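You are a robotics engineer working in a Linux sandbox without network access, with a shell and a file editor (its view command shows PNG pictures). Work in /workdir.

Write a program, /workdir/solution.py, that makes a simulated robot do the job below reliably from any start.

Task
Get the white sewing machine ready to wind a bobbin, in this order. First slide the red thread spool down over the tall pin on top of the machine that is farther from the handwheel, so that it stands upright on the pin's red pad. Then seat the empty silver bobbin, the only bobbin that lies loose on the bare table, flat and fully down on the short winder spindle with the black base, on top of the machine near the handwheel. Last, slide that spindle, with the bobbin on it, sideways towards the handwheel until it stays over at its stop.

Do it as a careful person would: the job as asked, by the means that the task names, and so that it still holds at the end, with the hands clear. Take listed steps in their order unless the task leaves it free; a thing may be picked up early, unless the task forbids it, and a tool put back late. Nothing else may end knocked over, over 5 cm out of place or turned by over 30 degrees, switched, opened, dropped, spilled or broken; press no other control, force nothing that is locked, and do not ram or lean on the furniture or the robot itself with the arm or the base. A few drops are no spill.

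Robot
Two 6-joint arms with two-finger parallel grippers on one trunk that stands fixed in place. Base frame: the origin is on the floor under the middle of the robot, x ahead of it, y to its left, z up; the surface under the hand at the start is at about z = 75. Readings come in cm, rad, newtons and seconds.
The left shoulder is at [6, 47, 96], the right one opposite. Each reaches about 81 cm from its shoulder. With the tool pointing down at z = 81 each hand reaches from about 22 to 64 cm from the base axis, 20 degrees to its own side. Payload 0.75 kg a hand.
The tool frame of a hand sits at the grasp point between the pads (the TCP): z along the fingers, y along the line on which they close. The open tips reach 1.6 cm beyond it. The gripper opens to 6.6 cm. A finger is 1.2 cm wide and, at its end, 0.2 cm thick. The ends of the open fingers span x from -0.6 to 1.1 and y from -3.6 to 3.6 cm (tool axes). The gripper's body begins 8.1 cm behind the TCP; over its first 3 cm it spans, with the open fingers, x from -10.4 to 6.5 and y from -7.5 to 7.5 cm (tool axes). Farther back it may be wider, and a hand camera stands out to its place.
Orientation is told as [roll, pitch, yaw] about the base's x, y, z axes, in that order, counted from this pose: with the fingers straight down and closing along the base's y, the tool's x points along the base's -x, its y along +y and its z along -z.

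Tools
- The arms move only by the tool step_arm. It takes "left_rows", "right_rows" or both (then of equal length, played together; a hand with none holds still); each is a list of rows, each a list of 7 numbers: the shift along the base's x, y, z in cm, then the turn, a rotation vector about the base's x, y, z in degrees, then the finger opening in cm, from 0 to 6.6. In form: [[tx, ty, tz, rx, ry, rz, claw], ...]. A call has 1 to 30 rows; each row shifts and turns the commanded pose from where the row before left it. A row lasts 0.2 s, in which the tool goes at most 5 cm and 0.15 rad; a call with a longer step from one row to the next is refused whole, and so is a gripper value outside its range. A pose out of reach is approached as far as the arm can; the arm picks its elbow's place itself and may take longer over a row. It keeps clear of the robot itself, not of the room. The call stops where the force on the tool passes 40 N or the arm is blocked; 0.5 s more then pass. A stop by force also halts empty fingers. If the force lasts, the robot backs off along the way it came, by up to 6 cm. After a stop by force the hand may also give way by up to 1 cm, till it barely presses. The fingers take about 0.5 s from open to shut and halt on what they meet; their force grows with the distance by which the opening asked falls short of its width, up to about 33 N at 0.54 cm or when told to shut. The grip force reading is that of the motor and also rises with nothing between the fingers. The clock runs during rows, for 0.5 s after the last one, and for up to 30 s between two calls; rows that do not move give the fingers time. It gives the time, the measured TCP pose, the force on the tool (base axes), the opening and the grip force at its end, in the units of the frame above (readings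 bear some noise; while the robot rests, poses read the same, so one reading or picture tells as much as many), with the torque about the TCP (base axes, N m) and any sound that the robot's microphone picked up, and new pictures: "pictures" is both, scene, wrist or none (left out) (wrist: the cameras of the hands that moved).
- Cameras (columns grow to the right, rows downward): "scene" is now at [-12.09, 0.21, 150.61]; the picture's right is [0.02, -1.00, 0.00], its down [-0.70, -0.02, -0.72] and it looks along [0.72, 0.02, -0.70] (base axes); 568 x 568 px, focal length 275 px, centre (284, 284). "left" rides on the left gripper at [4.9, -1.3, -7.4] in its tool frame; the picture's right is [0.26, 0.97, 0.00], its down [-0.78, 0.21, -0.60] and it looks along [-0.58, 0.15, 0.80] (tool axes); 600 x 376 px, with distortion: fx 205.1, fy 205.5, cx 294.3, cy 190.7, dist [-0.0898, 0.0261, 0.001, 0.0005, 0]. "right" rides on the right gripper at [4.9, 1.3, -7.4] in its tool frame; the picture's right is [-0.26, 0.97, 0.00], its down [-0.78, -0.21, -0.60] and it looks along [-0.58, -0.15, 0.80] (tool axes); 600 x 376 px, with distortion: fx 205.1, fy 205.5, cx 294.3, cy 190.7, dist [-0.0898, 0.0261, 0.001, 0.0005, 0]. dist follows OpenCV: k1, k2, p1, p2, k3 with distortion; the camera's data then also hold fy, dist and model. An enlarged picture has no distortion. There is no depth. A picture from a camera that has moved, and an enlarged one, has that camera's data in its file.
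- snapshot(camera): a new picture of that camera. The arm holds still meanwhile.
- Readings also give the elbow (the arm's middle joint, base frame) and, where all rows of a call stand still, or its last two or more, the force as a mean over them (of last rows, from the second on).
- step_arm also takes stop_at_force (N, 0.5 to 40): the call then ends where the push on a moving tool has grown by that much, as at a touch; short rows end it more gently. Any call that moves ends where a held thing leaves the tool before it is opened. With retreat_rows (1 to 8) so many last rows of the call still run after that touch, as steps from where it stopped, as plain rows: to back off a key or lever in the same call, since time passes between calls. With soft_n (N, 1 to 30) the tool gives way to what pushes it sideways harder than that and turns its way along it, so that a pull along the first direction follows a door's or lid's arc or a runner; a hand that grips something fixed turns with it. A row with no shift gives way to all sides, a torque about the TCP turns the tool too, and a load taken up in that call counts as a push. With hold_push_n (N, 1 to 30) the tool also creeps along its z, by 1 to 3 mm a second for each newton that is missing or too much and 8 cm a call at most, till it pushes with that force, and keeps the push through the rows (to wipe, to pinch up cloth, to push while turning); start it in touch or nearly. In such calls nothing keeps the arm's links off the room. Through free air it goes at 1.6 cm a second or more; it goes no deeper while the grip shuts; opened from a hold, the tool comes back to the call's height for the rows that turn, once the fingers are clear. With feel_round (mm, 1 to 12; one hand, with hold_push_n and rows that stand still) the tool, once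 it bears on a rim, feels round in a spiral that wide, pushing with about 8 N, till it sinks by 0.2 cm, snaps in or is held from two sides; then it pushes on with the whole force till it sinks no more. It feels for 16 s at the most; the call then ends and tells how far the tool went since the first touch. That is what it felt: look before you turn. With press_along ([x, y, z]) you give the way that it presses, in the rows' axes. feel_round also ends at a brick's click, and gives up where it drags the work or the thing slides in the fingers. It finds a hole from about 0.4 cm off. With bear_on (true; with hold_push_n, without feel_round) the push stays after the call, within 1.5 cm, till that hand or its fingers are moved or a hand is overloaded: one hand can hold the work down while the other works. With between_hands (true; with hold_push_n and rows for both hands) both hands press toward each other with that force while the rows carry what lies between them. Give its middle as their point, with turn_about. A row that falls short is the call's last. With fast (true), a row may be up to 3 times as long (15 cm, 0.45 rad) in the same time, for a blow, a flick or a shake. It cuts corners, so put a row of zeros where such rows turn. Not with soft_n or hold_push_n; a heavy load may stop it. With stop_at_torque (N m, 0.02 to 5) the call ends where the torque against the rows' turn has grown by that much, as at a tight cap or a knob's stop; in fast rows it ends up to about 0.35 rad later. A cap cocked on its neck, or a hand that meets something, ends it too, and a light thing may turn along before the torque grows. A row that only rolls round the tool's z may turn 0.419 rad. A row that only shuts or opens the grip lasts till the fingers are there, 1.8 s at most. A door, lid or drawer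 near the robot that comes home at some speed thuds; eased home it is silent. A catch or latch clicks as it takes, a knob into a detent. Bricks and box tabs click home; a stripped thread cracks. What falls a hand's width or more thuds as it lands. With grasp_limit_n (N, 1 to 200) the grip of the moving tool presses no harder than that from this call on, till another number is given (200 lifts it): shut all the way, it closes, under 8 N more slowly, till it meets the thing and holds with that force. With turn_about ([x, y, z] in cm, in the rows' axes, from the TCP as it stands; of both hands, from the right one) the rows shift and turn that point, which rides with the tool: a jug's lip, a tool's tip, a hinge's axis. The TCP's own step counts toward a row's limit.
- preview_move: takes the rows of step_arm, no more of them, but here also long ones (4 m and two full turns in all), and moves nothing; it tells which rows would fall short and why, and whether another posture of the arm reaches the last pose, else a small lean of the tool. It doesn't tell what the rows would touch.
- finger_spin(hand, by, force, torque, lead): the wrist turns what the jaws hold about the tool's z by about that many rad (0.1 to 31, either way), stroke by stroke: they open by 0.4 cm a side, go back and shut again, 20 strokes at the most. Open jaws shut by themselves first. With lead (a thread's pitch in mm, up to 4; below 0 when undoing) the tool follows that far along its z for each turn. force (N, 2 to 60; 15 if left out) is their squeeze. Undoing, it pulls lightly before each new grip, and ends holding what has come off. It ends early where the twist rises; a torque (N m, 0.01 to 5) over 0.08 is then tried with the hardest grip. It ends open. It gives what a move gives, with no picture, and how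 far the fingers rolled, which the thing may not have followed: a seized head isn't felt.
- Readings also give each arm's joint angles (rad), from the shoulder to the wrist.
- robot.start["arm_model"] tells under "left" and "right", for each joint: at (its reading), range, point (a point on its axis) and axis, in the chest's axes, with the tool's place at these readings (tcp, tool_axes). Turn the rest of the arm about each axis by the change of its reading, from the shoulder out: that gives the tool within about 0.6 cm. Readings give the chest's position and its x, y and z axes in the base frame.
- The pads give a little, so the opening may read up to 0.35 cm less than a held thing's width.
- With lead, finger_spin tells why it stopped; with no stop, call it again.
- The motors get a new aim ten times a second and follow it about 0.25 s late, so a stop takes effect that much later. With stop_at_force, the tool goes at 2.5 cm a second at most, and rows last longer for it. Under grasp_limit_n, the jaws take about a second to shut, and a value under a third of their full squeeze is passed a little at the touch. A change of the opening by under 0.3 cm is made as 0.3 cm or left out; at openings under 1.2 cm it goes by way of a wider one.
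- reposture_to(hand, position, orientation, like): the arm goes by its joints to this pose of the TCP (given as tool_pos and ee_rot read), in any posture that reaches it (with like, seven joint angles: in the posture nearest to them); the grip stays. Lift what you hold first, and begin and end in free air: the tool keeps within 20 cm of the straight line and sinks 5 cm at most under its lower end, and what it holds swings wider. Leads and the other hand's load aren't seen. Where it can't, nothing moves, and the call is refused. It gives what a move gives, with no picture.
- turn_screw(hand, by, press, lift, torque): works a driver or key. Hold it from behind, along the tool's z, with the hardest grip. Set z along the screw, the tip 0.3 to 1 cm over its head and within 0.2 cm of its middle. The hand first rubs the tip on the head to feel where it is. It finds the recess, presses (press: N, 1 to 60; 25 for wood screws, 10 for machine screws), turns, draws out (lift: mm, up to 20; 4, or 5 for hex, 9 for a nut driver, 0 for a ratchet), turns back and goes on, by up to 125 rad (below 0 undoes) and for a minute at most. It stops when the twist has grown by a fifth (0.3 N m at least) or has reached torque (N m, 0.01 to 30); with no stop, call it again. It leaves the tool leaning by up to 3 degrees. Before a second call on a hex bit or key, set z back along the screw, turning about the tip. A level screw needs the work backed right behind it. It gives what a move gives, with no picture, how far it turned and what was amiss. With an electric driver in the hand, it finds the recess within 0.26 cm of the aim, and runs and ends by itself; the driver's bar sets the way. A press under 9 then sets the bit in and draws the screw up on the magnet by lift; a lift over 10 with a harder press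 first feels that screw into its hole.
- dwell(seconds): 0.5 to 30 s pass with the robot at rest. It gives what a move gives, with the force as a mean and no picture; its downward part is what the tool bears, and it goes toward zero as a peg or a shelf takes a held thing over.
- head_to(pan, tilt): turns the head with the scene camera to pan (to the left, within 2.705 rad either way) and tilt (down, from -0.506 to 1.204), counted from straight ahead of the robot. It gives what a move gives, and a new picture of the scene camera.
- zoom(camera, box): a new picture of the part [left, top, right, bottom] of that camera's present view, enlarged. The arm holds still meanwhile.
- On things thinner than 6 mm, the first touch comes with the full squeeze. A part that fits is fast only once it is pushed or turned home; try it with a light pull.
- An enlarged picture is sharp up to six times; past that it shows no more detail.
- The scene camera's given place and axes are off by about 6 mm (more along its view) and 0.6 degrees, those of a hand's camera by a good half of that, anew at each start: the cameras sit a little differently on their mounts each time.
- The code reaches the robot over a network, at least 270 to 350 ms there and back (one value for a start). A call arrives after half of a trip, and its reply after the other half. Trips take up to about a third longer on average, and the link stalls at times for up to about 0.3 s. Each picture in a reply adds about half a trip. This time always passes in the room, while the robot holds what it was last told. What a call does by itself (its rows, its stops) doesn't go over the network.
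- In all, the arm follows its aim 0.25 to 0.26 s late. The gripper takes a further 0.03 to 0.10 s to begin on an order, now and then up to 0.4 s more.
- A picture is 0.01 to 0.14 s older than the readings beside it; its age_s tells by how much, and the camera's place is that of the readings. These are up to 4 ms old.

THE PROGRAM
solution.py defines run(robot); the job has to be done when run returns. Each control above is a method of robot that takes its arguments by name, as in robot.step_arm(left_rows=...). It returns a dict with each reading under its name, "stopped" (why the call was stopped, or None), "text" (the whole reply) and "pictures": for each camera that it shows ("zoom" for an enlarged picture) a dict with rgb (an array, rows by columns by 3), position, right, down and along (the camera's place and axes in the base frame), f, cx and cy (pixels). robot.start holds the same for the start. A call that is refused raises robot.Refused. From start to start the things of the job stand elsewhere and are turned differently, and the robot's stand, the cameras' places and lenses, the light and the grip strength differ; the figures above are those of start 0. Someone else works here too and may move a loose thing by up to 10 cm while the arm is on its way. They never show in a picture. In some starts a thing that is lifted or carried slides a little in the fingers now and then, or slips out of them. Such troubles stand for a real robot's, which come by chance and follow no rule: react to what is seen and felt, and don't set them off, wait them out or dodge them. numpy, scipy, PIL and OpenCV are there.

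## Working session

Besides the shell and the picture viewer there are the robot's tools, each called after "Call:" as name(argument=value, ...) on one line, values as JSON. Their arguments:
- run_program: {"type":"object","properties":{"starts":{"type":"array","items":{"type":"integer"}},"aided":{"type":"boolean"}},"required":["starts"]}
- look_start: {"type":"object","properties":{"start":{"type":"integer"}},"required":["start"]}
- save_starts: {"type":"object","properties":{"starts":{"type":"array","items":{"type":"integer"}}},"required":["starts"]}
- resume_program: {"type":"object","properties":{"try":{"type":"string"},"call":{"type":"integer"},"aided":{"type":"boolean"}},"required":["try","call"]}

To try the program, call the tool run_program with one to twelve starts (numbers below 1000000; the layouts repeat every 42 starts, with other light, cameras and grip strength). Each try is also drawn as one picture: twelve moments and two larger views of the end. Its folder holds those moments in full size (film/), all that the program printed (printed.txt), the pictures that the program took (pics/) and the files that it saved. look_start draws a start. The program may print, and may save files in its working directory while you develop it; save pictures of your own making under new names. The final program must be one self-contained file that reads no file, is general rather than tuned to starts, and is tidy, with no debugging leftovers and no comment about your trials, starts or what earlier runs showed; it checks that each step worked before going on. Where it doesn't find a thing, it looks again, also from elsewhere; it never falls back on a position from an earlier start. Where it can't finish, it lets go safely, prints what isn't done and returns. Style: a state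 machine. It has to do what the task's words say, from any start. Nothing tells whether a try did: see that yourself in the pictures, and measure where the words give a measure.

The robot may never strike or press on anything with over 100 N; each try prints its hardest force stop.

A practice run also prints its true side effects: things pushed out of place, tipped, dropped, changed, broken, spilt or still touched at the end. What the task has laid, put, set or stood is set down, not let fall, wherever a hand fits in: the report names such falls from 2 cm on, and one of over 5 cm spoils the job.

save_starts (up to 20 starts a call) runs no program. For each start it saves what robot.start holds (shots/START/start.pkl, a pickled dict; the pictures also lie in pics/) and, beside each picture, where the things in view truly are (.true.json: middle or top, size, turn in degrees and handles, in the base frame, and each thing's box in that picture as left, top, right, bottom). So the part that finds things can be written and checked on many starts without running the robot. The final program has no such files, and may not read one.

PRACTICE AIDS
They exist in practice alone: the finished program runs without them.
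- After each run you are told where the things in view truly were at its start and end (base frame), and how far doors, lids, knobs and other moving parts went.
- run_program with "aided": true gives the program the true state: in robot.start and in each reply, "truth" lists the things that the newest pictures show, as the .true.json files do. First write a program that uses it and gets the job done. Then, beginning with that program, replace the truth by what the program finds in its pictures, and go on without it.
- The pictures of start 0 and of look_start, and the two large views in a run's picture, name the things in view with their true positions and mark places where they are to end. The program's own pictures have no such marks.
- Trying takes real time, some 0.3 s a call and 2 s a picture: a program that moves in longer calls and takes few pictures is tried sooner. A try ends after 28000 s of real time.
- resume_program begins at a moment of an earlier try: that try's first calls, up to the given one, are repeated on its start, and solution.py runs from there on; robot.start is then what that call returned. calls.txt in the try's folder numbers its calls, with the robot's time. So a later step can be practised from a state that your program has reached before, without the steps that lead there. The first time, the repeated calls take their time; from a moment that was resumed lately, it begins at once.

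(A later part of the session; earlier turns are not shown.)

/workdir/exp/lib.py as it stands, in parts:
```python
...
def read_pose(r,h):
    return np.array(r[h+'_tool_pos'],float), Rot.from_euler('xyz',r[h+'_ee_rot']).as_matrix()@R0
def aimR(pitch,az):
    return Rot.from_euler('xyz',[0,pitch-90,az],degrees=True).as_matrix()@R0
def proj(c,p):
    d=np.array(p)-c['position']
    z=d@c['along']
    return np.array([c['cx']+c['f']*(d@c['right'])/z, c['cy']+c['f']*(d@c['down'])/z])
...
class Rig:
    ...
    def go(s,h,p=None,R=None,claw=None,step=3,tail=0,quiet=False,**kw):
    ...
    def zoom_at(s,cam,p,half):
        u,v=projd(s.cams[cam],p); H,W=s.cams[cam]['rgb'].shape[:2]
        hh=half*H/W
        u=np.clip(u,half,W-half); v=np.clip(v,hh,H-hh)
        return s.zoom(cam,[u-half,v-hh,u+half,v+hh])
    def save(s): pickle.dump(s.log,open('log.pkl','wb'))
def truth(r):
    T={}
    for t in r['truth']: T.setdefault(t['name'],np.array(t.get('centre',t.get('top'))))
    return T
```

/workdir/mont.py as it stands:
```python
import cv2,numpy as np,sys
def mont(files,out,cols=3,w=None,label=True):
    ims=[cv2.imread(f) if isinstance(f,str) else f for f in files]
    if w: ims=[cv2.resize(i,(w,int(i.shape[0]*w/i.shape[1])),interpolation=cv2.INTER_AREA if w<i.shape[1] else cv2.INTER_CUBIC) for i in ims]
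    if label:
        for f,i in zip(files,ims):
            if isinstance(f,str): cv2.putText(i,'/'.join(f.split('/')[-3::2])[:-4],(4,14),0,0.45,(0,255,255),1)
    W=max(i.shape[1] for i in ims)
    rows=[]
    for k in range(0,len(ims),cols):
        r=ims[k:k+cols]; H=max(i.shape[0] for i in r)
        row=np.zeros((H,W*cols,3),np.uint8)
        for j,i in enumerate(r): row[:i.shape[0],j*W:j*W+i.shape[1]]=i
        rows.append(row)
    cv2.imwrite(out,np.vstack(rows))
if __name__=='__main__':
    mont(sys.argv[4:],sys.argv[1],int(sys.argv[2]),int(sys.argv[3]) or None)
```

```bash
cd /workdir; ls runs/006_start0 runs/006_start0/pics | grep -v json; sed -n '1p;19,72p' runs/006_start0/printed.txt | cut -c1-130;  python3 mont.py view/a.png 3 0 runs/006_start0/pics/*zoom.png
```

```text
runs/006_start0:
calls.txt
film
film.png
log.pkl
pics
printed.txt
solution.py

runs/006_start0/pics:
000_left.png
000_right.png
000_scene.png
001_left.png
001_scene.png
002_zoom.png
003_left.png
004_zoom.png
005_left.png
005_scene.png
006_zoom.png
093_left.png
094_left.png
096_right.png
096_scene.png
097_zoom.png
098_zoom.png
2.9 left cmd [ 36.  20. 120.] err [-0.13  0.28  0.3 ] [-0.1 -0.1  0.5] F [0.6, 1.4, 7.3] gap 6.6 0.1 
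left joints allow a turn about the tool's z of: [2.618, -3.316]
chest position: [-0.0, 0.01, 96.02]
chest axes: [[1.0, 0.0, 0.0], [0.0, 1.0, 0.0], [0.0, 0.0, 1.0]]
head pan, tilt: [0.024, 0.771]
5.5 left cmd [ 37.6    7.56 114.6 ] err [-0.22  0.37 -0.52] [0.5 0.4 0. ] F [-6.5, 10.7, -6.9] gap 6.6 0.0 
7.9 left cmd [ 45.1  -1.8 113.6] err [-0.18  0.26 -0.73] [ 0.3  0.1 -0. ] F [-12.7, 16.4, -9.3] gap 6.6 0.1 
9.6 left cmd [ 45.2  -1.8 113.6] err [-0.13  0.09 -0.69] [ 0.3  0.1 -0. ] F [-14.4, 16.6, -9.0] gap 6.6 0.0 
10.7 left cmd [ 45.3  -1.8 113.6] err [-0.25  0.03 -0.62] [ 0.2  0.2 -0.1] F [-14.2, 15.8, -8.7] gap 6.6 0.0 
11.7 left cmd [ 45.4  -1.8 113.6] err [-0.31 -0.04 -0.62] [ 0.2  0.2 -0.2] F [-14.2, 15.6, -9.9] gap 6.6 0.2 
12.7 left cmd [ 45.5  -1.8 113.6] err [-0.28  0.01 -0.6 ] [ 0.2  0.2 -0.2] F [-14.2, 16.6, -9.9] gap 6.6 0.1 
13.9 left cmd [ 45.6  -1.8 113.6] err [-0.25 -0.03 -0.7 ] [ 0.2  0.2 -0.2] F [-14.9, 16.0, -9.9] gap 6.6 0.1 
14.8 left cmd [ 45.7  -1.8 113.6] err [-0.26 -0.08 -0.7 ] [ 0.2  0.2 -0.1] F [-14.8, 17.3, -10.1] gap 6.6 0.0 
15.9 left cmd [ 45.6  -1.8 113.6] err [-0.11 -0.05 -0.68] [ 0.2  0.2 -0.1] F [-14.7, 16.2, -10.8] gap 6.6 0.1 
16.9 left cmd [ 45.5  -1.8 113.6] err [-0.02 -0.05 -0.64] [ 0.2  0.2 -0.2] F [-8.2, 11.4, -5.3] gap 6.6 0.1 
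17.9 left cmd [ 45.4  -1.8 113.6] err [ 0.09 -0.05 -0.64] [ 0.2  0.2 -0.2] F [1.6, -1.6, 2.6] gap 6.6 0.0 
19.0 left cmd [ 45.3  -1.8 113.6] err [ 0.18 -0.04 -0.72] [ 0.4  0.2 -0.1] F [5.6, -6.0, 6.4] gap 6.6 0.1 
20.0 left cmd [ 45.2  -1.8 113.6] err [ 0.23 -0.02 -1.11] [ 0.7  0.4 -0. ] F [8.3, -8.3, 7.4] gap 6.6 0.1 
21.0 left cmd [ 45.1  -1.8 113.6] err [ 0.25 -0.06 -1.27] [ 0.8  0.5 -0.1] F [9.1, -8.6, 7.8] gap 6.6 0.0 
22.0 left cmd [ 45.   -1.8 113.6] err [ 0.28 -0.1  -1.37] [ 0.8  0.6 -0.1] F [9.2, -10.1, 7.1] gap 6.6 0.0 
23.1 left cmd [ 44.9  -1.8 113.6] err [ 0.31 -0.13 -1.4 ] [ 0.9  0.5 -0. ] F [5.8, -5.4, 2.3] gap 6.6 0.1 
24.1 left cmd [ 44.8  -1.8 113.6] err [ 0.29 -0.18 -1.66] [ 1.1  0.7 -0. ] F [10.8, -12.4, 7.3] gap 6.6 0.1 
25.1 left cmd [ 44.7  -1.8 113.6] err [ 0.37 -0.19 -1.68] [ 1.1  0.7 -0. ] F [10.8, -11.6, 6.5] gap 6.6 0.0 
26.1 left cmd [ 44.6  -1.8 113.6] err [ 0.34 -0.25 -1.77] [ 1.2  0.8 -0.1] F [12.0, -12.2, 6.9] gap 6.6 0.1 
27.2 left cmd [ 44.5  -1.8 113.6] err [ 0.36 -0.31 -1.82] [ 1.2  0.9 -0.1] F [12.7, -14.0, 5.7] gap 6.6 0.1 
28.1 left cmd [ 44.6  -1.8 113.6] err [ 0.25 -0.32 -1.82] [ 1.2  0.8 -0.1] F [9.7, -12.7, 5.9] gap 6.6 0.1 
29.2 left cmd [ 44.7  -1.8 113.6] err [ 0.14 -0.32 -1.83] [ 1.2  0.9 -0. ] F [4.5, -6.1, 1.9] gap 6.6 0.0 
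30.1 left cmd [ 44.8  -1.8 113.6] err [ 0.02 -0.33 -1.81] [ 1.1  0.9 -0.1] F [0.7, -0.6, -1.4] gap 6.6 0.1 
31.1 left cmd [ 44.9  -1.8 113.6] err [-0.09 -0.33 -1.79] [ 1.1  0.9 -0.1] F [-4.8, 6.0, -6.3] gap 6.6 0.0 
32.2 left cmd [ 45.   -1.8 113.6] err [-0.14 -0.27 -1.75] [ 1.1  0.9 -0.1] F [-6.9, 7.2, -5.9] gap 6.6 0.1 
33.2 left cmd [ 45.1  -1.8 113.6] err [-0.14 -0.25 -1.67] [ 1.   0.8 -0.1] F [-7.7, 8.1, -8.6] gap 6.6 0.1 
34.2 left cmd [ 45.1  -1.7 113.6] err [-0.13 -0.35 -1.63] [ 1.   0.8 -0.1] F [-7.2, 7.2, -7.5] gap 6.6 0.1 
35.2 left cmd [ 45.1  -1.6 113.6] err [-0.06 -0.36 -1.61] [ 0.9  0.8 -0.1] F [2.6, -5.1, 1.4] gap 6.6 0.1 
36.2 left cmd [ 45.1  -1.5 113.6] err [-0.01 -0.44 -1.61] [ 0.9  0.8 -0.1] F [1.9, -4.7, 1.3] gap 6.6 0.1 
37.2 left cmd [ 45.1  -1.4 113.6] err [ 0.03 -0.45 -1.71] [ 1.   0.9 -0.2] F [10.1, -14.1, 7.8] gap 6.6 0.1 
38.3 left cmd [ 45.1  -1.3 113.6] err [ 0.08 -0.51 -1.82] [ 1.   0.9 -0.2] F [10.6, -14.3, 7.2] gap 6.6 0.1 
39.3 left cmd [ 45.1  -1.2 113.6] err [ 0.09 -0.52 -2.14] [ 1.3  1.1 -0.2] F [12.2, -17.4, 8.1] gap 6.6 0.1 
40.3 left cmd [ 45.1  -1.3 113.6] err [ 0.09 -0.4  -2.17] [ 1.3  1.1 -0.2] F [3.8, -5.5, -0.9] gap 6.6 0.1 
41.3 left cmd [ 45.1  -1.4 113.6] err [ 0.09 -0.3  -2.14] [ 1.3  1.1 -0.2] F [1.7, -2.6, -1.4] gap 6.6 0.1 
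42.4 left cmd [ 45.1  -1.5 113.6] err [ 0.1  -0.19 -2.1 ] [ 1.3  1.  -0.1] F [-5.1, 6.5, -8.1] gap 6.6 0.1 
43.4 left cmd [ 45.1  -1.6 113.6] err [ 0.13 -0.11 -1.96] [ 1.2  0.9 -0.1] F [-5.6, 8.0, -8.6] gap 6.6 0.0 
44.4 left cmd [ 45.1  -1.7 113.6] err [ 0.17 -0.05 -1.55] [ 0.9  0.6 -0.1] F [-7.3, 11.5, -7.6] gap 6.6 0.0 
45.5 left cmd [ 45.1  -1.8 113.6] err [ 0.17  0.04 -1.51] [ 0.8  0.6 -0.1] F [-7.7, 10.2, -7.6] gap 6.6 0.1 
46.5 left cmd [ 45.1  -1.9 113.6] err [ 0.08  0.04 -1.27] [ 0.7  0.4 -0.1] F [-11.6, 13.7, -9.4] gap 6.6 0.1 
47.5 left cmd [ 45.1  -2.  113.6] err [ 0.09  0.11 -1.1 ] [ 0.6  0.3 -0. ] F [-10.2, 14.5, -9.6] gap 6.6 0.1 
48.5 left cmd [ 45.1  -2.1 113.6] err [ 0.02  0.1  -0.93] [ 0.5  0.2 -0.1] F [-11.3, 16.5, -9.4] gap 6.6 0.1 
49.5 left cmd [ 45.1  -2.2 113.6] err [ 0.    0.15 -0.68] [ 0.3  0.1 -0. ] F [-12.7, 17.7, -9.4] gap 6.6 0.0 
50.6 left cmd [ 45.1  -2.3 113.6] err [ 0.01  0.18 -0.66] [ 0.3  0.1 -0. ] F [-12.9, 18.6, -9.4] gap 6.6 0.0 
51.7 left cmd [ 45.1  -2.4 113.6] err [ 0.01  0.22 -0.67] [ 0.3  0.1 -0. ] F [-12.0, 18.9, -9.0] gap 6.6 0.1 
52.7 left cmd [ 45.1  -2.3 113.6] err [ 0.01  0.09 -0.67] [ 0.3  0.1 -0. ] F [-8.3, 12.6, -5.5] gap 6.6 0.0 
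53.7 left cmd [ 45.1  -2.2 113.6] err [ 0.01 -0.02 -0.67] [ 0.3  0.1 -0. ] F [-3.6, 5.7, 0.2] gap 6.6 0.2 
54.8 left cmd [ 45.1  -2.1 113.6] err [ 0.01 -0.12 -0.69] [ 0.3  0.1 -0. ] F [2.0, -4.4, 4.7] gap 6.6 0.1 
55.8 left cmd [ 45.1  -2.  113.6] err [ 0.   -0.23 -0.72] [ 0.3  0.2 -0.1] F [4.3, -7.3, 5.6] gap 6.6 0.1 
56.8 left cmd [ 45.1  -1.9 113.6] err [-0.01 -0.31 -0.99] [ 0.5  0.5 -0.1] F [6.7, -9.2, 7.5] gap 6.6 0.0 
57.8 left cmd [ 45.1  -1.8 113.6] err [-0.05 -0.37 -1.34] [ 0.8  0.6 -0.1] F [7.4, -11.8, 7.3] gap 6.6 0.1 
```

View /workdir/view/a.png

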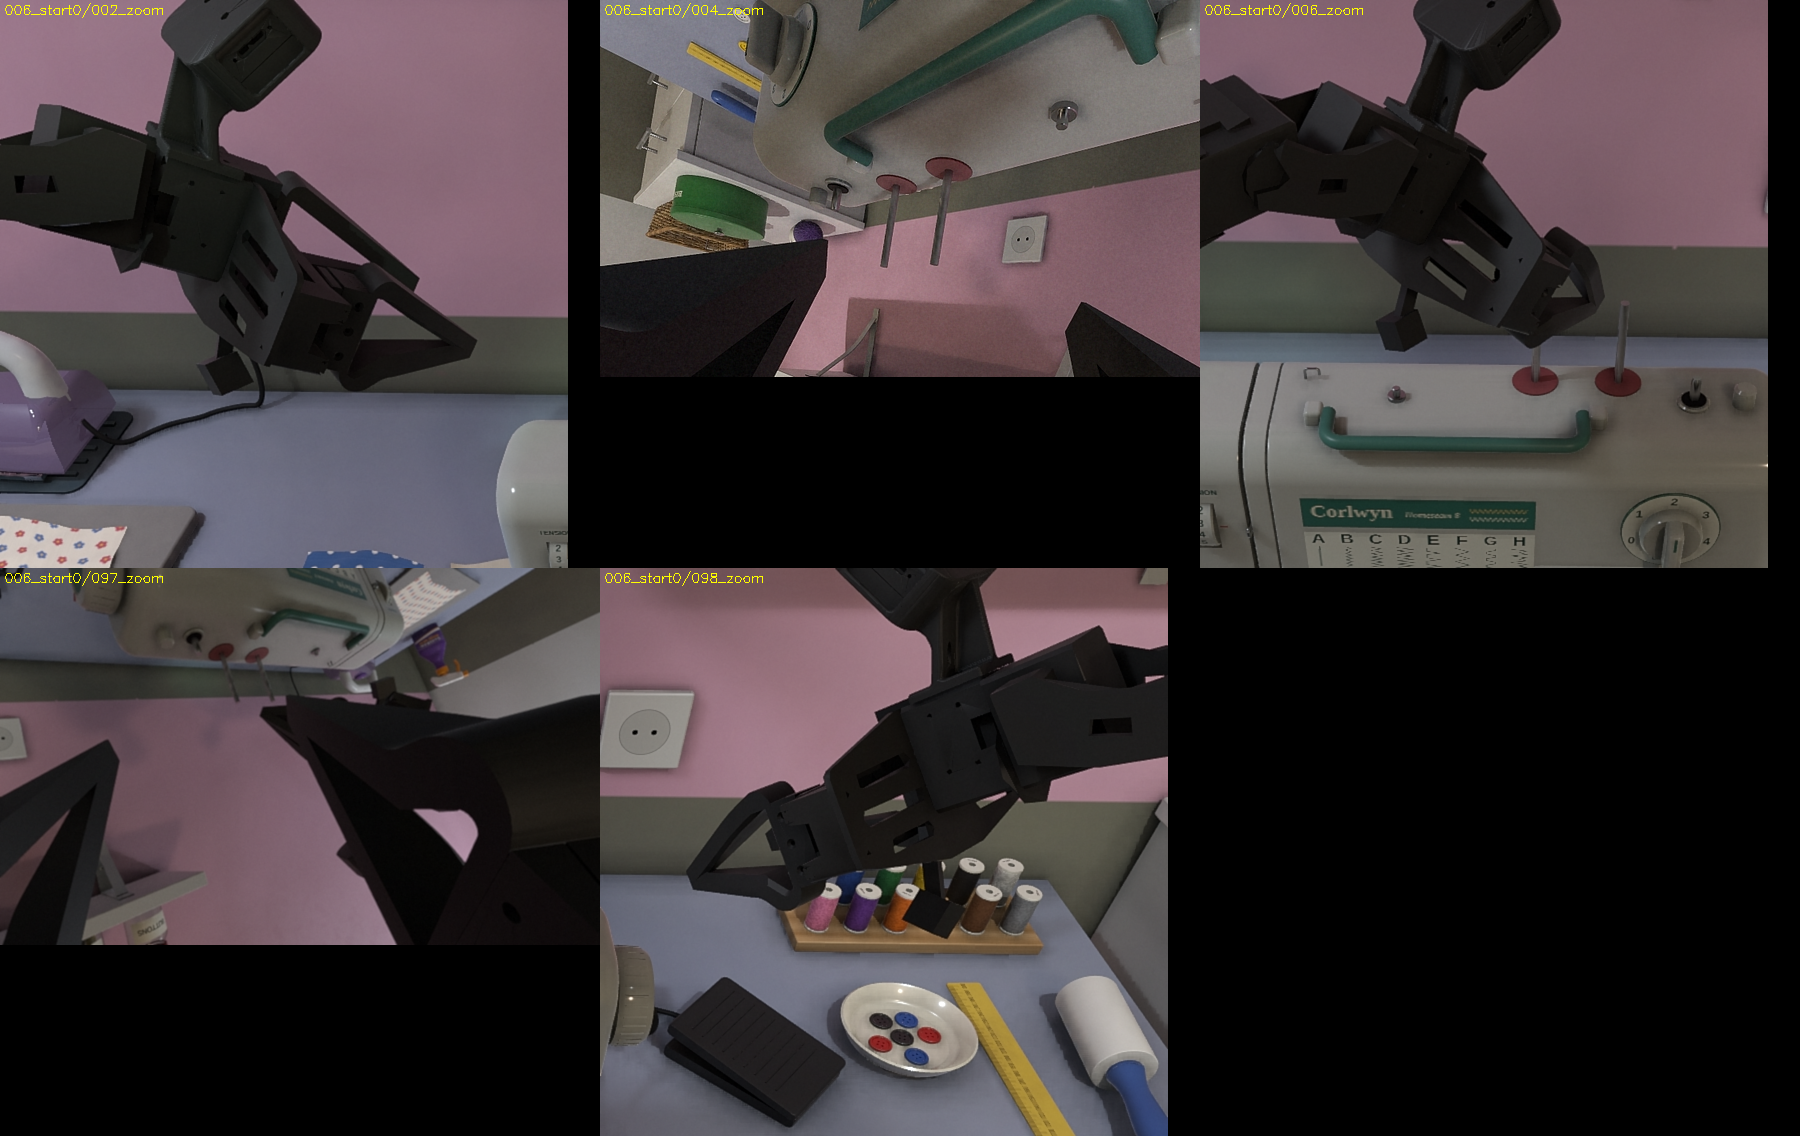

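```bash
cd /workdir; cat > exp/kin.py <<'E'
def rotm(a,t):
    return Rot.from_rotvec(np.array(a,float)*t).as_matrix()
def fk(h,q,P=(30.0,6.0,30.0,20.0,0.0)):
    sg=1 if h=='right' else -1
    sh=np.array([6,-47.*sg,96])
    Ra=rotm([0,0,sg],q[0])@rotm([0,1,0],q[1])
    el=sh+Ra@np.array([P[1],0,P[0]])
    Rb=Ra@rotm([0,1,0],q[2]-np.pi/2)
    wr=el+Rb@np.array([P[2],0,0])
    Rc=Rb@rotm([sg,0,0],q[3])@rotm([0,1,0],q[4])@rotm([sg,0,0],q[5])
    Rt=Rc@np.array([[0,0,1],[0,1,0],[-1,0,0.]])
    return wr+Rt@np.array([P[4],0,P[3]]),Rt
E
cat > /tmp/a.py <<'E'
exec(open('exp/lib.py').read()); exec(open('exp/kin.py').read())
from scipy.optimize import least_squares
L=pickle.load(open('runs/006_start0/log.pkl','rb'))
D=[]
for tag,r,c in L:
    if tag.startswith('go'):
        for h in('left','right'):
            q=np.delete(r[h+'_joint angles'],2); D.append((h,q,*read_pose(r,h)))
def res(x):
    o=[]
    for h,q,p,R in D:
        q=q.copy(); q[2]+=x[5]
        a,B=fk(h,q,x[:5]); o+=[*(a-p),*(Rot.from_matrix(B@R.T).as_rotvec()*30)]
    return np.array(o)
x0=np.array([30,6,30,20,0,0.])
print(res(x0).reshape(-1,6)[[0,1,2,4,-1]].round(2))
s=least_squares(res,x0); print(s.x, s.fun.reshape(-1,6).std(0))
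for tag,r,c in L[:8]: print(r.get('left_joint angles'))
E
python3 /tmp/a.py
```

```text
[[ 0.06 -0.06  0.01  0.01 -0.02 -0.05]
 [ 0.04 -0.02 -0.03  0.    0.07  0.01]
 [ 0.04 -0.09 -0.02  0.01 -0.04 -0.06]
 [ 0.02 -0.02 -0.02  0.04  0.02 -0.03]
 [ 0.05  0.04 -0.    0.    0.02  0.  ]]
[ 2.99925177e+01  5.96879792e+00  3.00044346e+01  1.99802766e+01
  3.04121011e-02 -7.31723012e-04] [0.02257144 0.01972979 0.02880691 0.02030598 0.02443631 0.02218318]
[0.623, -0.374, 0.0, 1.756, 0.293, 0.836, -0.354]
None
[0.894, -0.068, 0.0, 1.66, 0.003, 0.6, -0.005]
None
[0.895, 0.354, 0.0, 1.138, 0.0, 0.696, -0.003]
None
[0.895, 0.365, 0.0, 1.121, 0.0, 0.702, -0.003]
[0.895, 0.367, 0.0, 1.117, 0.003, 0.705, -0.003]
```

```bash
cd /workdir; cat >> exp/kin.py <<'E'
def ik(h,p,R,flip=False):
    sg=1 if h=='right' else -1
    w=p-20*R[:,2]-np.array([6,-47.*sg,96])
    yaw=np.arctan2(w[1],w[0]); r=np.hypot(w[0],w[1]); d=np.hypot(r,w[2])
    A=np.hypot(30,6); B=30.; off=np.arctan2(6,30)
    if d>A+B: return None
    up=np.arctan2(w[2],r)+np.arccos((A*A+d*d-B*B)/(2*A*d))
    inner=np.arccos((A*A+B*B-d*d)/(2*A*B))
    q1=np.pi/2-up-off; fore=up-(np.pi-inner)
    q2=-fore-q1+np.pi/2
    Rb=rotm([0,0,1],yaw)@rotm([0,1,0],-fore)
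    M=Rb.T@R@np.array([[0,0,1],[0,1,0],[-1,0,0.]]).T
    a,b,c=Rot.from_matrix(M).as_euler('XYX')
    if flip: a,b,c=a-np.pi*np.sign(a),-b,c-np.pi*np.sign(c)
    return np.array([sg*yaw,q1,q2,sg*a,b,sg*c])
E
cat > /tmp/a.py <<'E'
exec(open('exp/lib.py').read()); exec(open('exp/kin.py').read())
np.set_printoptions(suppress=True,linewidth=150)
L=pickle.load(open('runs/006_start0/log.pkl','rb'))
for tag,r,c in L:
    if tag.startswith('go left'):
        h='left'
        q=np.delete(r[h+'_joint angles'],2); qc=ik(h,*c[h]); 
        print(np.round(qc*1000).astype(int),np.round((q-qc)*1000).astype(int),np.round((ik(h,*read_pose(r,h))-qc)*1000).astype(int))
E
python3 /tmp/a.py
```

```text
[ 624 -368 1760  302  830 -366] [-1 -6 -4 -9  6 12] [  0  -9  -2 -11   6  15]
[ 895  -61 1640    0  603    0] [-1 -7 20  3 -3 -5] [ -2 -10  22   2  -2  -2]
[ 895  365 1099    0  718    0] [  0 -11  39   0 -22  -3] [  0 -13  42  -1 -24  -1]
[ 894  368 1095    2  719   -3] [  1  -3  26  -2 -17   0] [  1  -6  30  -3 -19   1]
[ 892  370 1091    4  720   -5] [  3  -3  26  -1 -15   2] [  3  -7  29  -2 -17   2]
[ 890  373 1087    6  722   -8] [  5  -5  25  -1 -15   3] [  4  -7  28   0 -17   1]
[ 889  376 1083    8  723  -10] [  3  -6  27   1 -16   0] [  3  -7  29   1 -17   0]
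[ 887  378 1079   10  725  -13] [  3  -3  26   0 -18   1] [  3  -6  30   1 -19   0]
[ 885  381 1074   12  726  -15] [  5  -2  26  -2 -16   3] [  4  -5  28  -1 -18   3]
[ 887  378 1079   10  725  -13] [  1   1  19   2 -15  -1] [  1  -1  22   2 -16  -1]
[ 889  376 1083    8  723  -10] [ -1   3  15   4 -13  -4] [  0   1  17   6 -13  -6]
[ 890  373 1087    6  722   -8] [ -2   7   9   6 -12  -6] [ -2   4  13   8 -12  -9]
[ 892  370 1091    4  720   -5] [ -4  10   7   6 -10  -9] [ -3   7  10   5 -10  -8]
[ 894  368 1095    2  719   -3] [ -4  12  12   3 -10  -6] [ -3  10  14   3 -10  -5]
[ 895  365 1099    0  718    0] [-3 15 11  3 -9 -7] [ -4  12  15   6 -11  -9]
[ 897  363 1103   -2  716    3] [-3 17 11  4 -9 -8] [ -4  15  13   6 -10  -9]
[ 899  360 1107   -4  715    5] [-4 20  7  2 -8 -7] [ -3  17  11   2 -10  -6]
[ 900  358 1111   -6  713    8] [-3 22 10  3 -8 -6] [-2 20 13  1 -9 -4]
[ 902  355 1115   -9  712   10] [-3 24  6  6 -7 -8] [-3 22 10  3 -9 -6]
[ 904  352 1119  -11  711   13] [-3 27  5  2 -6 -6] [-2 24  9  3 -8 -6]
[ 906  350 1122  -13  709   16] [-2 29  4  3 -6 -6] [-2 27  6  5 -6 -7]
[ 904  352 1119  -11  711   13] [ 0 27  7  1 -8 -3] [ 0 24  9  0 -8 -2]
[ 902  355 1115   -9  712   10] [ 2 24 11 -1 -9  0] [  2  21  14  -4 -10   3]
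[ 900  358 1111   -6  713    8] [  4  21  15  -3 -10   2] [  3  18  20  -2 -14   3]
[ 899  360 1107   -4  715    5] [  5  17  19  -3 -12   4] [  5  15  24  -5 -15   6]
[ 897  363 1103   -2  716    3] [  5  14  23  -1 -13   2] [  5  12  27  -5 -15   6]
[ 895  365 1099    0  718    0] [  4  12  25  -2 -15   2] [  5  11  27  -4 -15   5]
[ 894  362 1104    2  716   -2] [  5  15  20  -4 -13   4] [  6  14  20  -4 -11   5]
[ 893  359 1109    3  714   -4] [  4  18  13  -1 -11   2] [  5  15  19  -2 -13   4]
[ 891  356 1114    5  712   -6] [ 4 21 10 -2 -9  1] [  5  19  13  -3 -11   4]
[ 890  352 1119    7  711   -8] [ 4 25  7 -2 -8  1] [ 4 22 10  0 -8  1]
[ 888  349 1124    9  709  -10] [ 6 28  5 -2 -7  1] [  4  25  10   0 -10   1]
[ 887  346 1128   10  707  -13] [ 5 31  8 -1 -9  3] [  4  27  14   0 -12   1]
[ 888  349 1124    9  709  -10] [  4  28  14   0 -11   0] [  3  23  21   2 -15  -1]
[ 890  352 1119    7  711   -8] [  2  23  19   2 -13  -2] [  1  20  25   4 -16  -3]
[ 891  356 1114    5  712   -6] [  1  19  24   2 -14  -4] [  0  17  28   2 -16  -2]
[ 893  359 1109    3  714   -4] [ -1  16  25   4 -16  -6] [ -1  15  28   3 -16  -5]
[ 894  362 1104    2  716   -2] [ -2  13  22   3 -16  -7] [ -3  11  25   5 -17  -7]
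[ 895  365 1099    0  718    0] [ -3  10  27   5 -18  -9] [ -4   7  30   6 -19  -9]
[ 897  368 1094   -2  719    2] [ -2   7  25   2 -16  -5] [ -2   3  30   4 -19  -7]
[ 898  372 1089   -3  721    4] [ -3   3  25   1 -16  -6] [ -3   1  29   2 -18  -5]
[ 899  375 1084   -5  723    6] [  0   0  26   2 -18  -4] [ -2  -2  29   2 -18  -5]
[ 901  378 1079   -7  725    8] [ -2  -1  24   2 -16  -5] [ -2  -5  28   0 -18  -3]
[ 902  382 1073   -8  727   10] [ -3  -3  25   3 -17  -7] [ -2  -6  28   1 -18  -4]
[ 903  385 1068  -10  729   12] [ -2  -5  26   3 -17  -7] [ -3  -7  31   2 -19  -5]
[ 902  382 1073   -8  727   10] [ -1   0  20   1 -15  -5] [ -1  -3  24   0 -16  -2]
[ 901  378 1079   -7  725    8] [  0   4  14   0 -11  -3] [  1   1  19  -2 -14   0]
[ 899  375 1084   -5  723    6] [ 2  7  9 -2 -9 -1] [  2   4  14  -4 -13   2]
[ 898  372 1089   -3  721    4] [ 3 10  4 -2 -7  1] [ 2  8  8 -1 -9  1]
[ 897  368 1094   -2  719    2] [ 4 14  6 -1 -5  3] [ 4 12  8 -2 -8  4]
[ 895  365 1099    0  718    0] [ 6 17  8 -3 -8  3] [ 5 15 11 -4 -9  5]
[ 895  366 1095    0  721    0] [  6  16  13  -3 -11   3] [  4  15  15   0 -10   2]
[ 895  366 1091    0  725    0] [  6  16  17  -2 -15   2] [  4  15  19   0 -14   1]
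[ 895  367 1087    0  728    0] [  6  15  21  -2 -16   2] [  4  13  26   0 -17   1]
[ 895  367 1083    0  732    0] [  4  15  24  -2 -16   2] [  4  13  26   0 -16   1]
[ 895  368 1078    0  736    0] [  4  14  23  -2 -17   2] [  3  13  26   1 -18   0]
[ 895  368 1074    0  739    0] [  4  14  27  -2 -18   2] [  3  12  30   1 -20   0]
[ 895  368 1078    0  736    0] [  4  14  22  -2 -15   2] [  3  12  24   1 -15   0]
[ 895  367 1083    0  732    0] [  4  15  17   0 -11   0] [  3  13  18   1 -10   0]
[ 895  367 1087    0  728    0] [ 4 15 13  0 -7  0] [  3  13  16   2 -10  -1]
[ 895  366 1091    0  725    0] [ 4 16  9  0 -6  0] [ 2 13 12  2 -8 -1]
[ 895  366 1095    0  721    0] [ 4 16  6  0 -5  0] [ 2 14  9  2 -6 -1]
[ 895  365 1099    0  718    0] [ 4 17  8  0 -8  0] [ 2 14 11  2 -8 -1]
[ 895  365 1103    0  714    0] [ 4 17  5  0 -5  0] [ 2 15  9  2 -7 -1]
[ 895  364 1107    0  710    0] [ 2 18  8  0 -8  0] [  2  15  11   3 -10  -2]
[ 895  364 1111    0  707    0] [ 2 18  8  0 -7  0] [ 2 15 11  3 -9 -2]
[ 895  364 1115    0  703    0] [ 2 18  6  0 -7  0] [ 2 16  9  3 -8 -2]
[ 895  363 1119    0  700    0] [ 2 19  5  0 -7  0] [ 2 16  8  3 -7 -3]
[ 895  363 1123    0  696    0] [ 2 19  4  0 -7  0] [ 2 16  9  3 -8 -2]
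[ 895  363 1119    0  700    0] [  2  19  10   0 -11   0] [  2  16  14   2 -11  -1]
[ 895  364 1115    0  703    0] [  2  18  14   0 -14   0] [  2  15  18   2 -15  -1]
[ 895  364 1111    0  707    0] [  2  18  18   0 -14   0] [  2  14  23   0 -18   1]
[ 895  364 1107    0  710    0] [  2  16  19   0 -14   0] [  2  14  23   0 -16   2]
[ 895  365 1103    0  714    0] [  2  15  23   0 -16   0] [  2  13  26   0 -19   1]
[ 895  365 1099    0  718    0] [  2  15  22   0 -15   0] [  2  12  26   0 -18   1]
[ 895  365 1099    0  718    0] [ 2 15 18 -2 -9  0] [  1  12  23   0 -11  -1]
[ 895  365 1099    0  718    0] [ 2 15 16  5 -9  0] [  1  13  20   6 -10  -1]
```

```bash
cd /workdir; python3 mont.py view/a.png 2 800 runs/006_start0/pics/{005_left,093_left,094_left,096_right}.png
```

```text
(no output)
```

View /workdir/view/a.png

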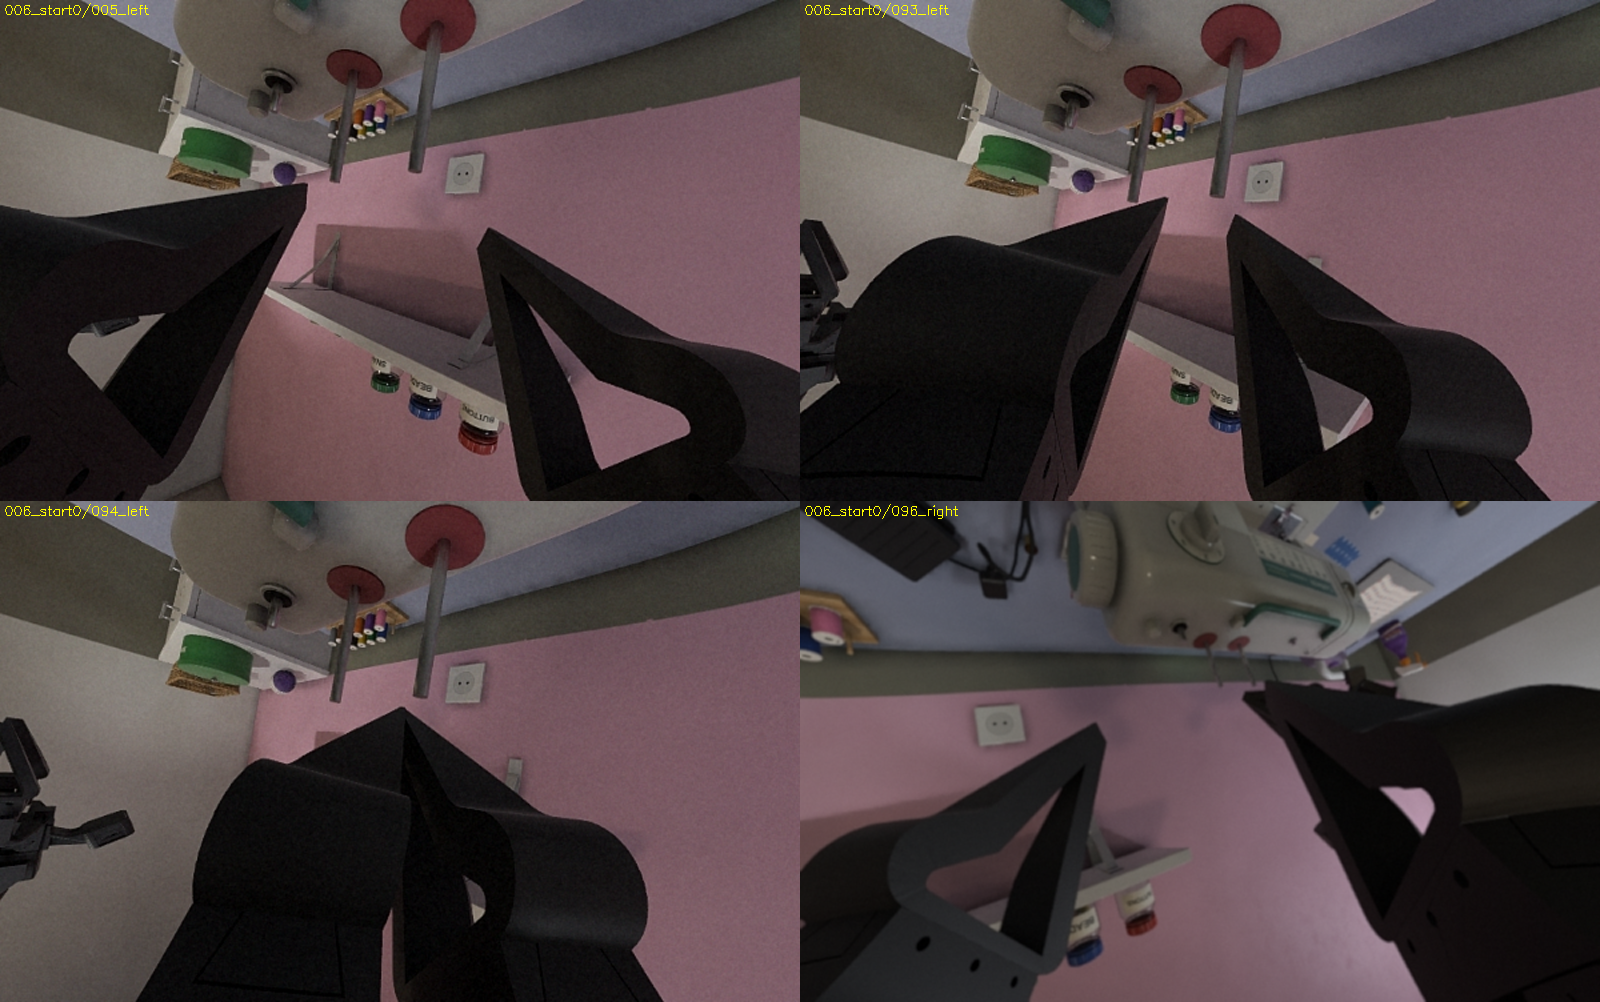

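```bash
cd /workdir
cat > exp/e2.py <<'E'
def run(robot):
    g=Rig(robot); T=truth(robot.start)
    c=g.cams['scene']
    p=np.array([36,8,128.])
    ray=p-c['position']; ray/=np.linalg.norm(ray)
    z=np.cross(ray,[0,0,1]); z/=np.linalg.norm(z)
    R=np.column_stack([np.cross(ray,z),ray,z])
    g.go('left',[36,25,128],aimR(30,-60))
    g.go('left',p+5*z,R,claw=2.2)
    g.zoom_at('scene',p,60); g.zoom_at('scene',p+4*z,22)
    g.go('left',R=R@rotm([0,0,1],np.pi/2))
    g.zoom_at('scene',p,60); g.zoom_at('scene',p+4*z,22)
    g.go('left',R=R@rotm([0,0,1],-np.pi/2+0.01))
    g.zoom_at('scene',p,60); g.zoom_at('scene',p+4*z,22)
    pin=T['left spool pin']; w=T['winder bobbin seat']
    def view(h,t,az,pitch,back,up,halves):
        d=np.array([np.cos(np.radians(az)),np.sin(np.radians(az)),0])
        g.go(h,t-d*back+[0,0,up],aimR(pitch,az),claw=6.6,pictures='wrist')
        for q,hf in halves: g.zoom_at(h,q,hf)
    mid=(pin+w)/2+[0,0,2]
    view('left',pin,-50,35,12,12,[(mid,100),(mid+[-4,6,-2],200)])
    view('left',pin,-30,40,4,8,[(mid,150)])
    view('left',pin,-50,30,0,9,[(pin+[0,0,2],150)])
    view('left',pin,-10,70,10,16,[(mid,150),(mid+[-3,4,-2],280)])
    g.go('left',[30,40,120],aimR(60,-20))
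    g.zoom_at('scene',mid,35); g.zoom_at('scene',mid+[-4,8,-2],45)
    view('right',w,45,45,8,10,[(mid,120)])
    view('right',w,45,45,1,5,[(w,60),(mid,150)])
    view('right',w,10,45,2,4,[(w,60),(mid,200)])
    view('right',w,10,80,3,8,[(w,60),(mid,250)])
    g.go('right',[30,-35,115],aimR(60,20))
    b=T['empty bobbin']
    view('right',b,45,70,3,10,[(b,50)])
    view('right',b,45,55,2,5,[(b,50)])
    view('right',b,45,45,2,3.5,[(b,50)])
    s=T['thread spool']
    view('left',s,-60,50,5,12,[(s,80)])
    view('left',s,-70,40,4,5,[(s,100)])
    g.save()
E
cat exp/lib.py exp/kin.py exp/e2.py > solution.py
```

```text
(no output)
```

Call:
run_program(starts=[0], aided=true)

```text
start 0: the program ran to its end; ended at 65 s after 45 calls; force stops 1, the hardest at 44 N; side effects: extension table is still touched; picture: runs/007_start0/film.png
truly, at the start (base frame, cm): thread spool middle [31.1, 18.2, 77.4], turned 136.0 degrees; left spool pin top [45.1, -1.8, 104.6], turned -90.0 degrees; empty bobbin middle [27.2, -23.7, 75.6], turned 99.0 degrees; winder bobbin seat top [43.3, -10.4, 104.9], turned -90.0 degrees; tension dial middle [40.3, 16.4, 99.0], turned to 60.0 degrees (shut 0.0, open 160.0); handwheel middle [43.3, -17.1, 99.0], turned to -0.0 degrees (shut 0.0, open 360.0); thread spool middle [36.0, 36.0, 77.4], turned -90.0 degrees; tailors chalk middle [28.3, -55.0, 75.3], turned -90.0 degrees; length dial middle [37.9, -9.3, 99.3], turned to 110.0 degrees (shut 0.0, open 220.0); stubby screwdriver middle [28.0, 60.0, 76.6], turned -90.0 degrees; button middle [44.0, -45.5, 75.2], turned -30.0 degrees; lint brush middle [20.0, 60.1, 75.3], turned -90.0 degrees; button middle [46.5, -51.5, 75.2], turned -60.0 degrees
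truly, at the end (base frame, cm): thread spool middle [31.1, 18.2, 77.4], turned 136.0 degrees; left spool pin top [45.1, -1.8, 104.6], turned -90.0 degrees; empty bobbin middle [27.2, -23.7, 75.6], turned 99.0 degrees; winder bobbin seat top [43.3, -10.4, 104.9], turned -90.0 degrees; extension table middle [42.0, 14.5, 79.9], turned -90.0 degrees; hemmer foot middle [41.5, 13.9, 83.3], turned -98.0 degrees; needle threader lever middle [43.0, 17.2, 88.3], slid to -0.0 (shut 0.0, open 2.2); needle bar carrier middle [42.4, 15.1, 88.5], slid to 0.0 (shut -0.3, open 0.3); needle bar middle [42.9, 14.8, 89.3], slid to 0.63 (shut -1.7, open 1.7); presser bar middle [44.2, 15.0, 87.0], slid to 0.64 (shut -0.2, open 1.1); foot release button middle [45.0, 15.0, 84.7], slid to -0.0 (shut 0.0, open 0.2); thread spool middle [36.0, 36.0, 77.4], turned -90.0 degrees; power switch middle [40.5, -16.4, 79.7], turned to -12.0 degrees (shut -12.0, open 12.0); tension dial middle [40.3, 16.4, 99.0], turned to 60.0 degrees (shut 0.0, open 160.0); take-up lever middle [39.6, 13.9, 98.6], slid to -0.0 (shut -5.0, open 3.0); reverse lever middle [36.9, -9.3, 85.2], slid to -0.0 (shut 0.0, open 1.1)
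truly, parts that move: tension dial turns from 0 (shut) to 160 (open) degrees: 60 at the start, 60 to 60 on the way, 60 at the end; handwheel turns from 0 (shut) to 360 (open) degrees: -0 at the start, -0 to -0 on the way, -0 at the end; length dial turns from 0 (shut) to 220 (open) degrees: 110 at the start, 110 to 110 on the way, 110 at the end; carrying handle turns from 0 (shut) to 90 (open) degrees: -0 at the start, -0 to -0 on the way, -0 at the end; pattern dial turns from 0 (shut) to 280 (open) degrees: 0 at the start, 0 to 0 on the way, 0 at the end; reverse lever slides from 0 (shut) to 11 (open) mm: -0 at the start, -0 to -0 on the way, -0 at the end; bobbin winder slides from 0 (shut) to 8 (open) mm: 0 at the start, 0 to 0 on the way, 0 at the end; winder spindle turns from 0 (shut) to 360 (open) degrees: -0 at the start, -0 to -0 on the way, -0 at the end
3.3 left cmd [ 36.  25. 128.] err [-0.12  0.29 -0.28] [-0.   0.9  0.6] F [-8.4, 5.3, -10.3] gap 6.6 0.1 
5.7 left cmd [ 36.8    3.06 128.  ] err [-0.02  0.12 -0.56] [0.9 0.6 0.5] F [-10.2, 10.2, -7.3] gap 2.22 0.1 
10.2 left cmd [ 36.8    3.06 128.  ] err [ 0.03 -0.11 -0.4 ] [ 0.6  0.4 -0.4] F [-7.6, 6.5, -3.0] gap 2.22 0.2 
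17.3 left cmd [ 36.8    3.06 128.  ] err [ 0.28 -0.17 -0.67] [1.2 0.7 0.5] F [-2.3, 2.7, -1.8] gap 2.22 0.1 
22.7 left cmd [ 37.39   7.39 116.6 ] err [ 0.35 -0.51 -1.48] [1.2 1.4 0.3] F [11.1, -13.3, 6.3] gap 6.57 0.0 
25.5 left cmd [ 41.64   0.2  112.6 ] err [-0.12  0.07 -0.63] [ 0.7 -0.1 -0.3] F [-8.1, 18.1, -8.9] gap 6.57 0.0 
27.8 left cmd [ 45.1  -1.8 113.6] err [-0.33 -0.13 -0.25] [ 0.2  0.3 -0.1] F [-1.5, -0.3, 4.6] gap 6.57 0.0 
30.4 left cmd [ 3.525e+01 -6.000e-02  1.206e+02] err [ 4.19 -0.9  -3.67] [ -8.  -14.7 -16.5] F [-8.2, 15.0, -9.8] gap 6.57 0.1 
35.2 left cmd [ 30.  40. 120.] err [ 4.37 -0.88 -3.14] [ -8.4 -13.7 -17. ] F [10.8, -1.3, 7.4] gap 6.57 0.0 
39.3 right cmd [ 37.64 -16.06 114.9 ] err [-0.11 -0.33 -0.22] [-0.5  0.5 -0.3] F [-5.4, -6.0, -2.3] gap 6.6 0.1 
41.4 right cmd [ 42.59 -11.11 109.9 ] err [-0.22 -0.48 -0.51] [-0.5  0.6 -0.1] F [-11.2, -11.1, -6.0] gap 6.6 0.1 
44.6 right cmd [ 41.33 -10.75 108.9 ] err [-0.18 -0.26 -0.44] [-0.5  0.1 -0. ] F [-8.1, -15.7, -6.8] gap 6.6 0.1 
47.6 right cmd [ 40.35 -10.92 112.9 ] err [-0.09  0.06 -0.4 ] [-0.6 -0.3 -0.3] F [-19.5, -21.2, -18.1] gap 6.6 0.1 
51.3 right cmd [ 30. -35. 115.] err [ 0.14  0.08 -0.21] [-0.4  0.4 -0. ] F [6.9, 5.9, 10.7] gap 6.6 0.1 
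54.4 right cmd [ 25.08 -25.82  85.6 ] err [ 0.06 -0.19  0.59] [ 0.6 -0.4 -0.3] F [1.2, 1.0, 8.0] gap 6.6 0.0 
56.5 right cmd [ 25.79 -25.11  80.6 ] err [-0.24 -0.48  2.77] [-4.4  4.4 -0.5] F [-0.4, 3.4, 3.2] gap 6.6 0.1 
58.1 right cmd [ 25.79 -25.11  79.1 ] err [-0.34 -0.41  4.23] [-11.2  11.3   0.3] F [-1.1, 4.9, 3.4] gap 6.6 0.2 
62.0 left cmd [28.6  22.53 89.4 ] err [ 3.6  -0.51 -2.8 ] [-14.1  -7.9 -17.1] F [-8.3, 4.0, 5.1] gap 6.57 0.1 
64.1 left cmd [29.73 21.96 82.4 ] err [ 2.79 -0.69  0.75] [-12.   -8.5 -15.6] F [1.5, -2.0, -5.3] gap 6.54 0.0 stopped in row 3 (left hand): the force on the tool passed its limit at 44 N (the readings are from after the stop); the commanded pose is now the measured one
```

```bash
cd /workdir; cat > /tmp/a.py <<'E'
exec(open('exp/lib.py').read()); exec(open('exp/kin.py').read())
import cv2
from mont import mont
L=pickle.load(open('runs/007_start0/log.pkl','rb'))
ims=[];last=None
for tag,r,c in L[:10]:
    if tag.startswith('go'): last=r
    else:
        z=r['pictures']['zoom']; im=z['rgb'][:,:,::-1].copy()
        im=(255*(im/255.)**0.6).astype(np.uint8)
        p,R=read_pose(last,'left')
        ax=0 if abs(R[:,0]@z['along'])<0.5 and abs(R[2,0])>0.5 else 1
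        big=z['f']<2000
        for a in (range(-12,13,2) if big else range(-3,4)):
            for b in (range(-24,3,2) if big else range(-4,3)):
                u=proj(z,p+R[:,ax]*a+R[:,2]*b)
                cv2.circle(im,(int(u[0]),int(u[1])),2 if a==0 or b==0 else 1,(0,255,0) if a>=0 else (255,255,0),-1)
        ims.append(im)
mont(ims[::2]+ims[1::2],'view/a.png',3)
for tag,r,c in L:
    if tag.startswith('go'): print([k for k in r if not k.startswith(('left_','right_','time','chest','head','pict','stopped','truth'))], [v for k,v in r.items() if 'short' in k or 'reach' in k])
E
PYTHONPATH=. python3 /tmp/a.py | cut -c1-400
```

```text
Traceback (most recent call last):
  File "/tmp/a.py", line 2, in <module>
    import cv2
ModuleNotFoundError: No module named 'cv2'
```

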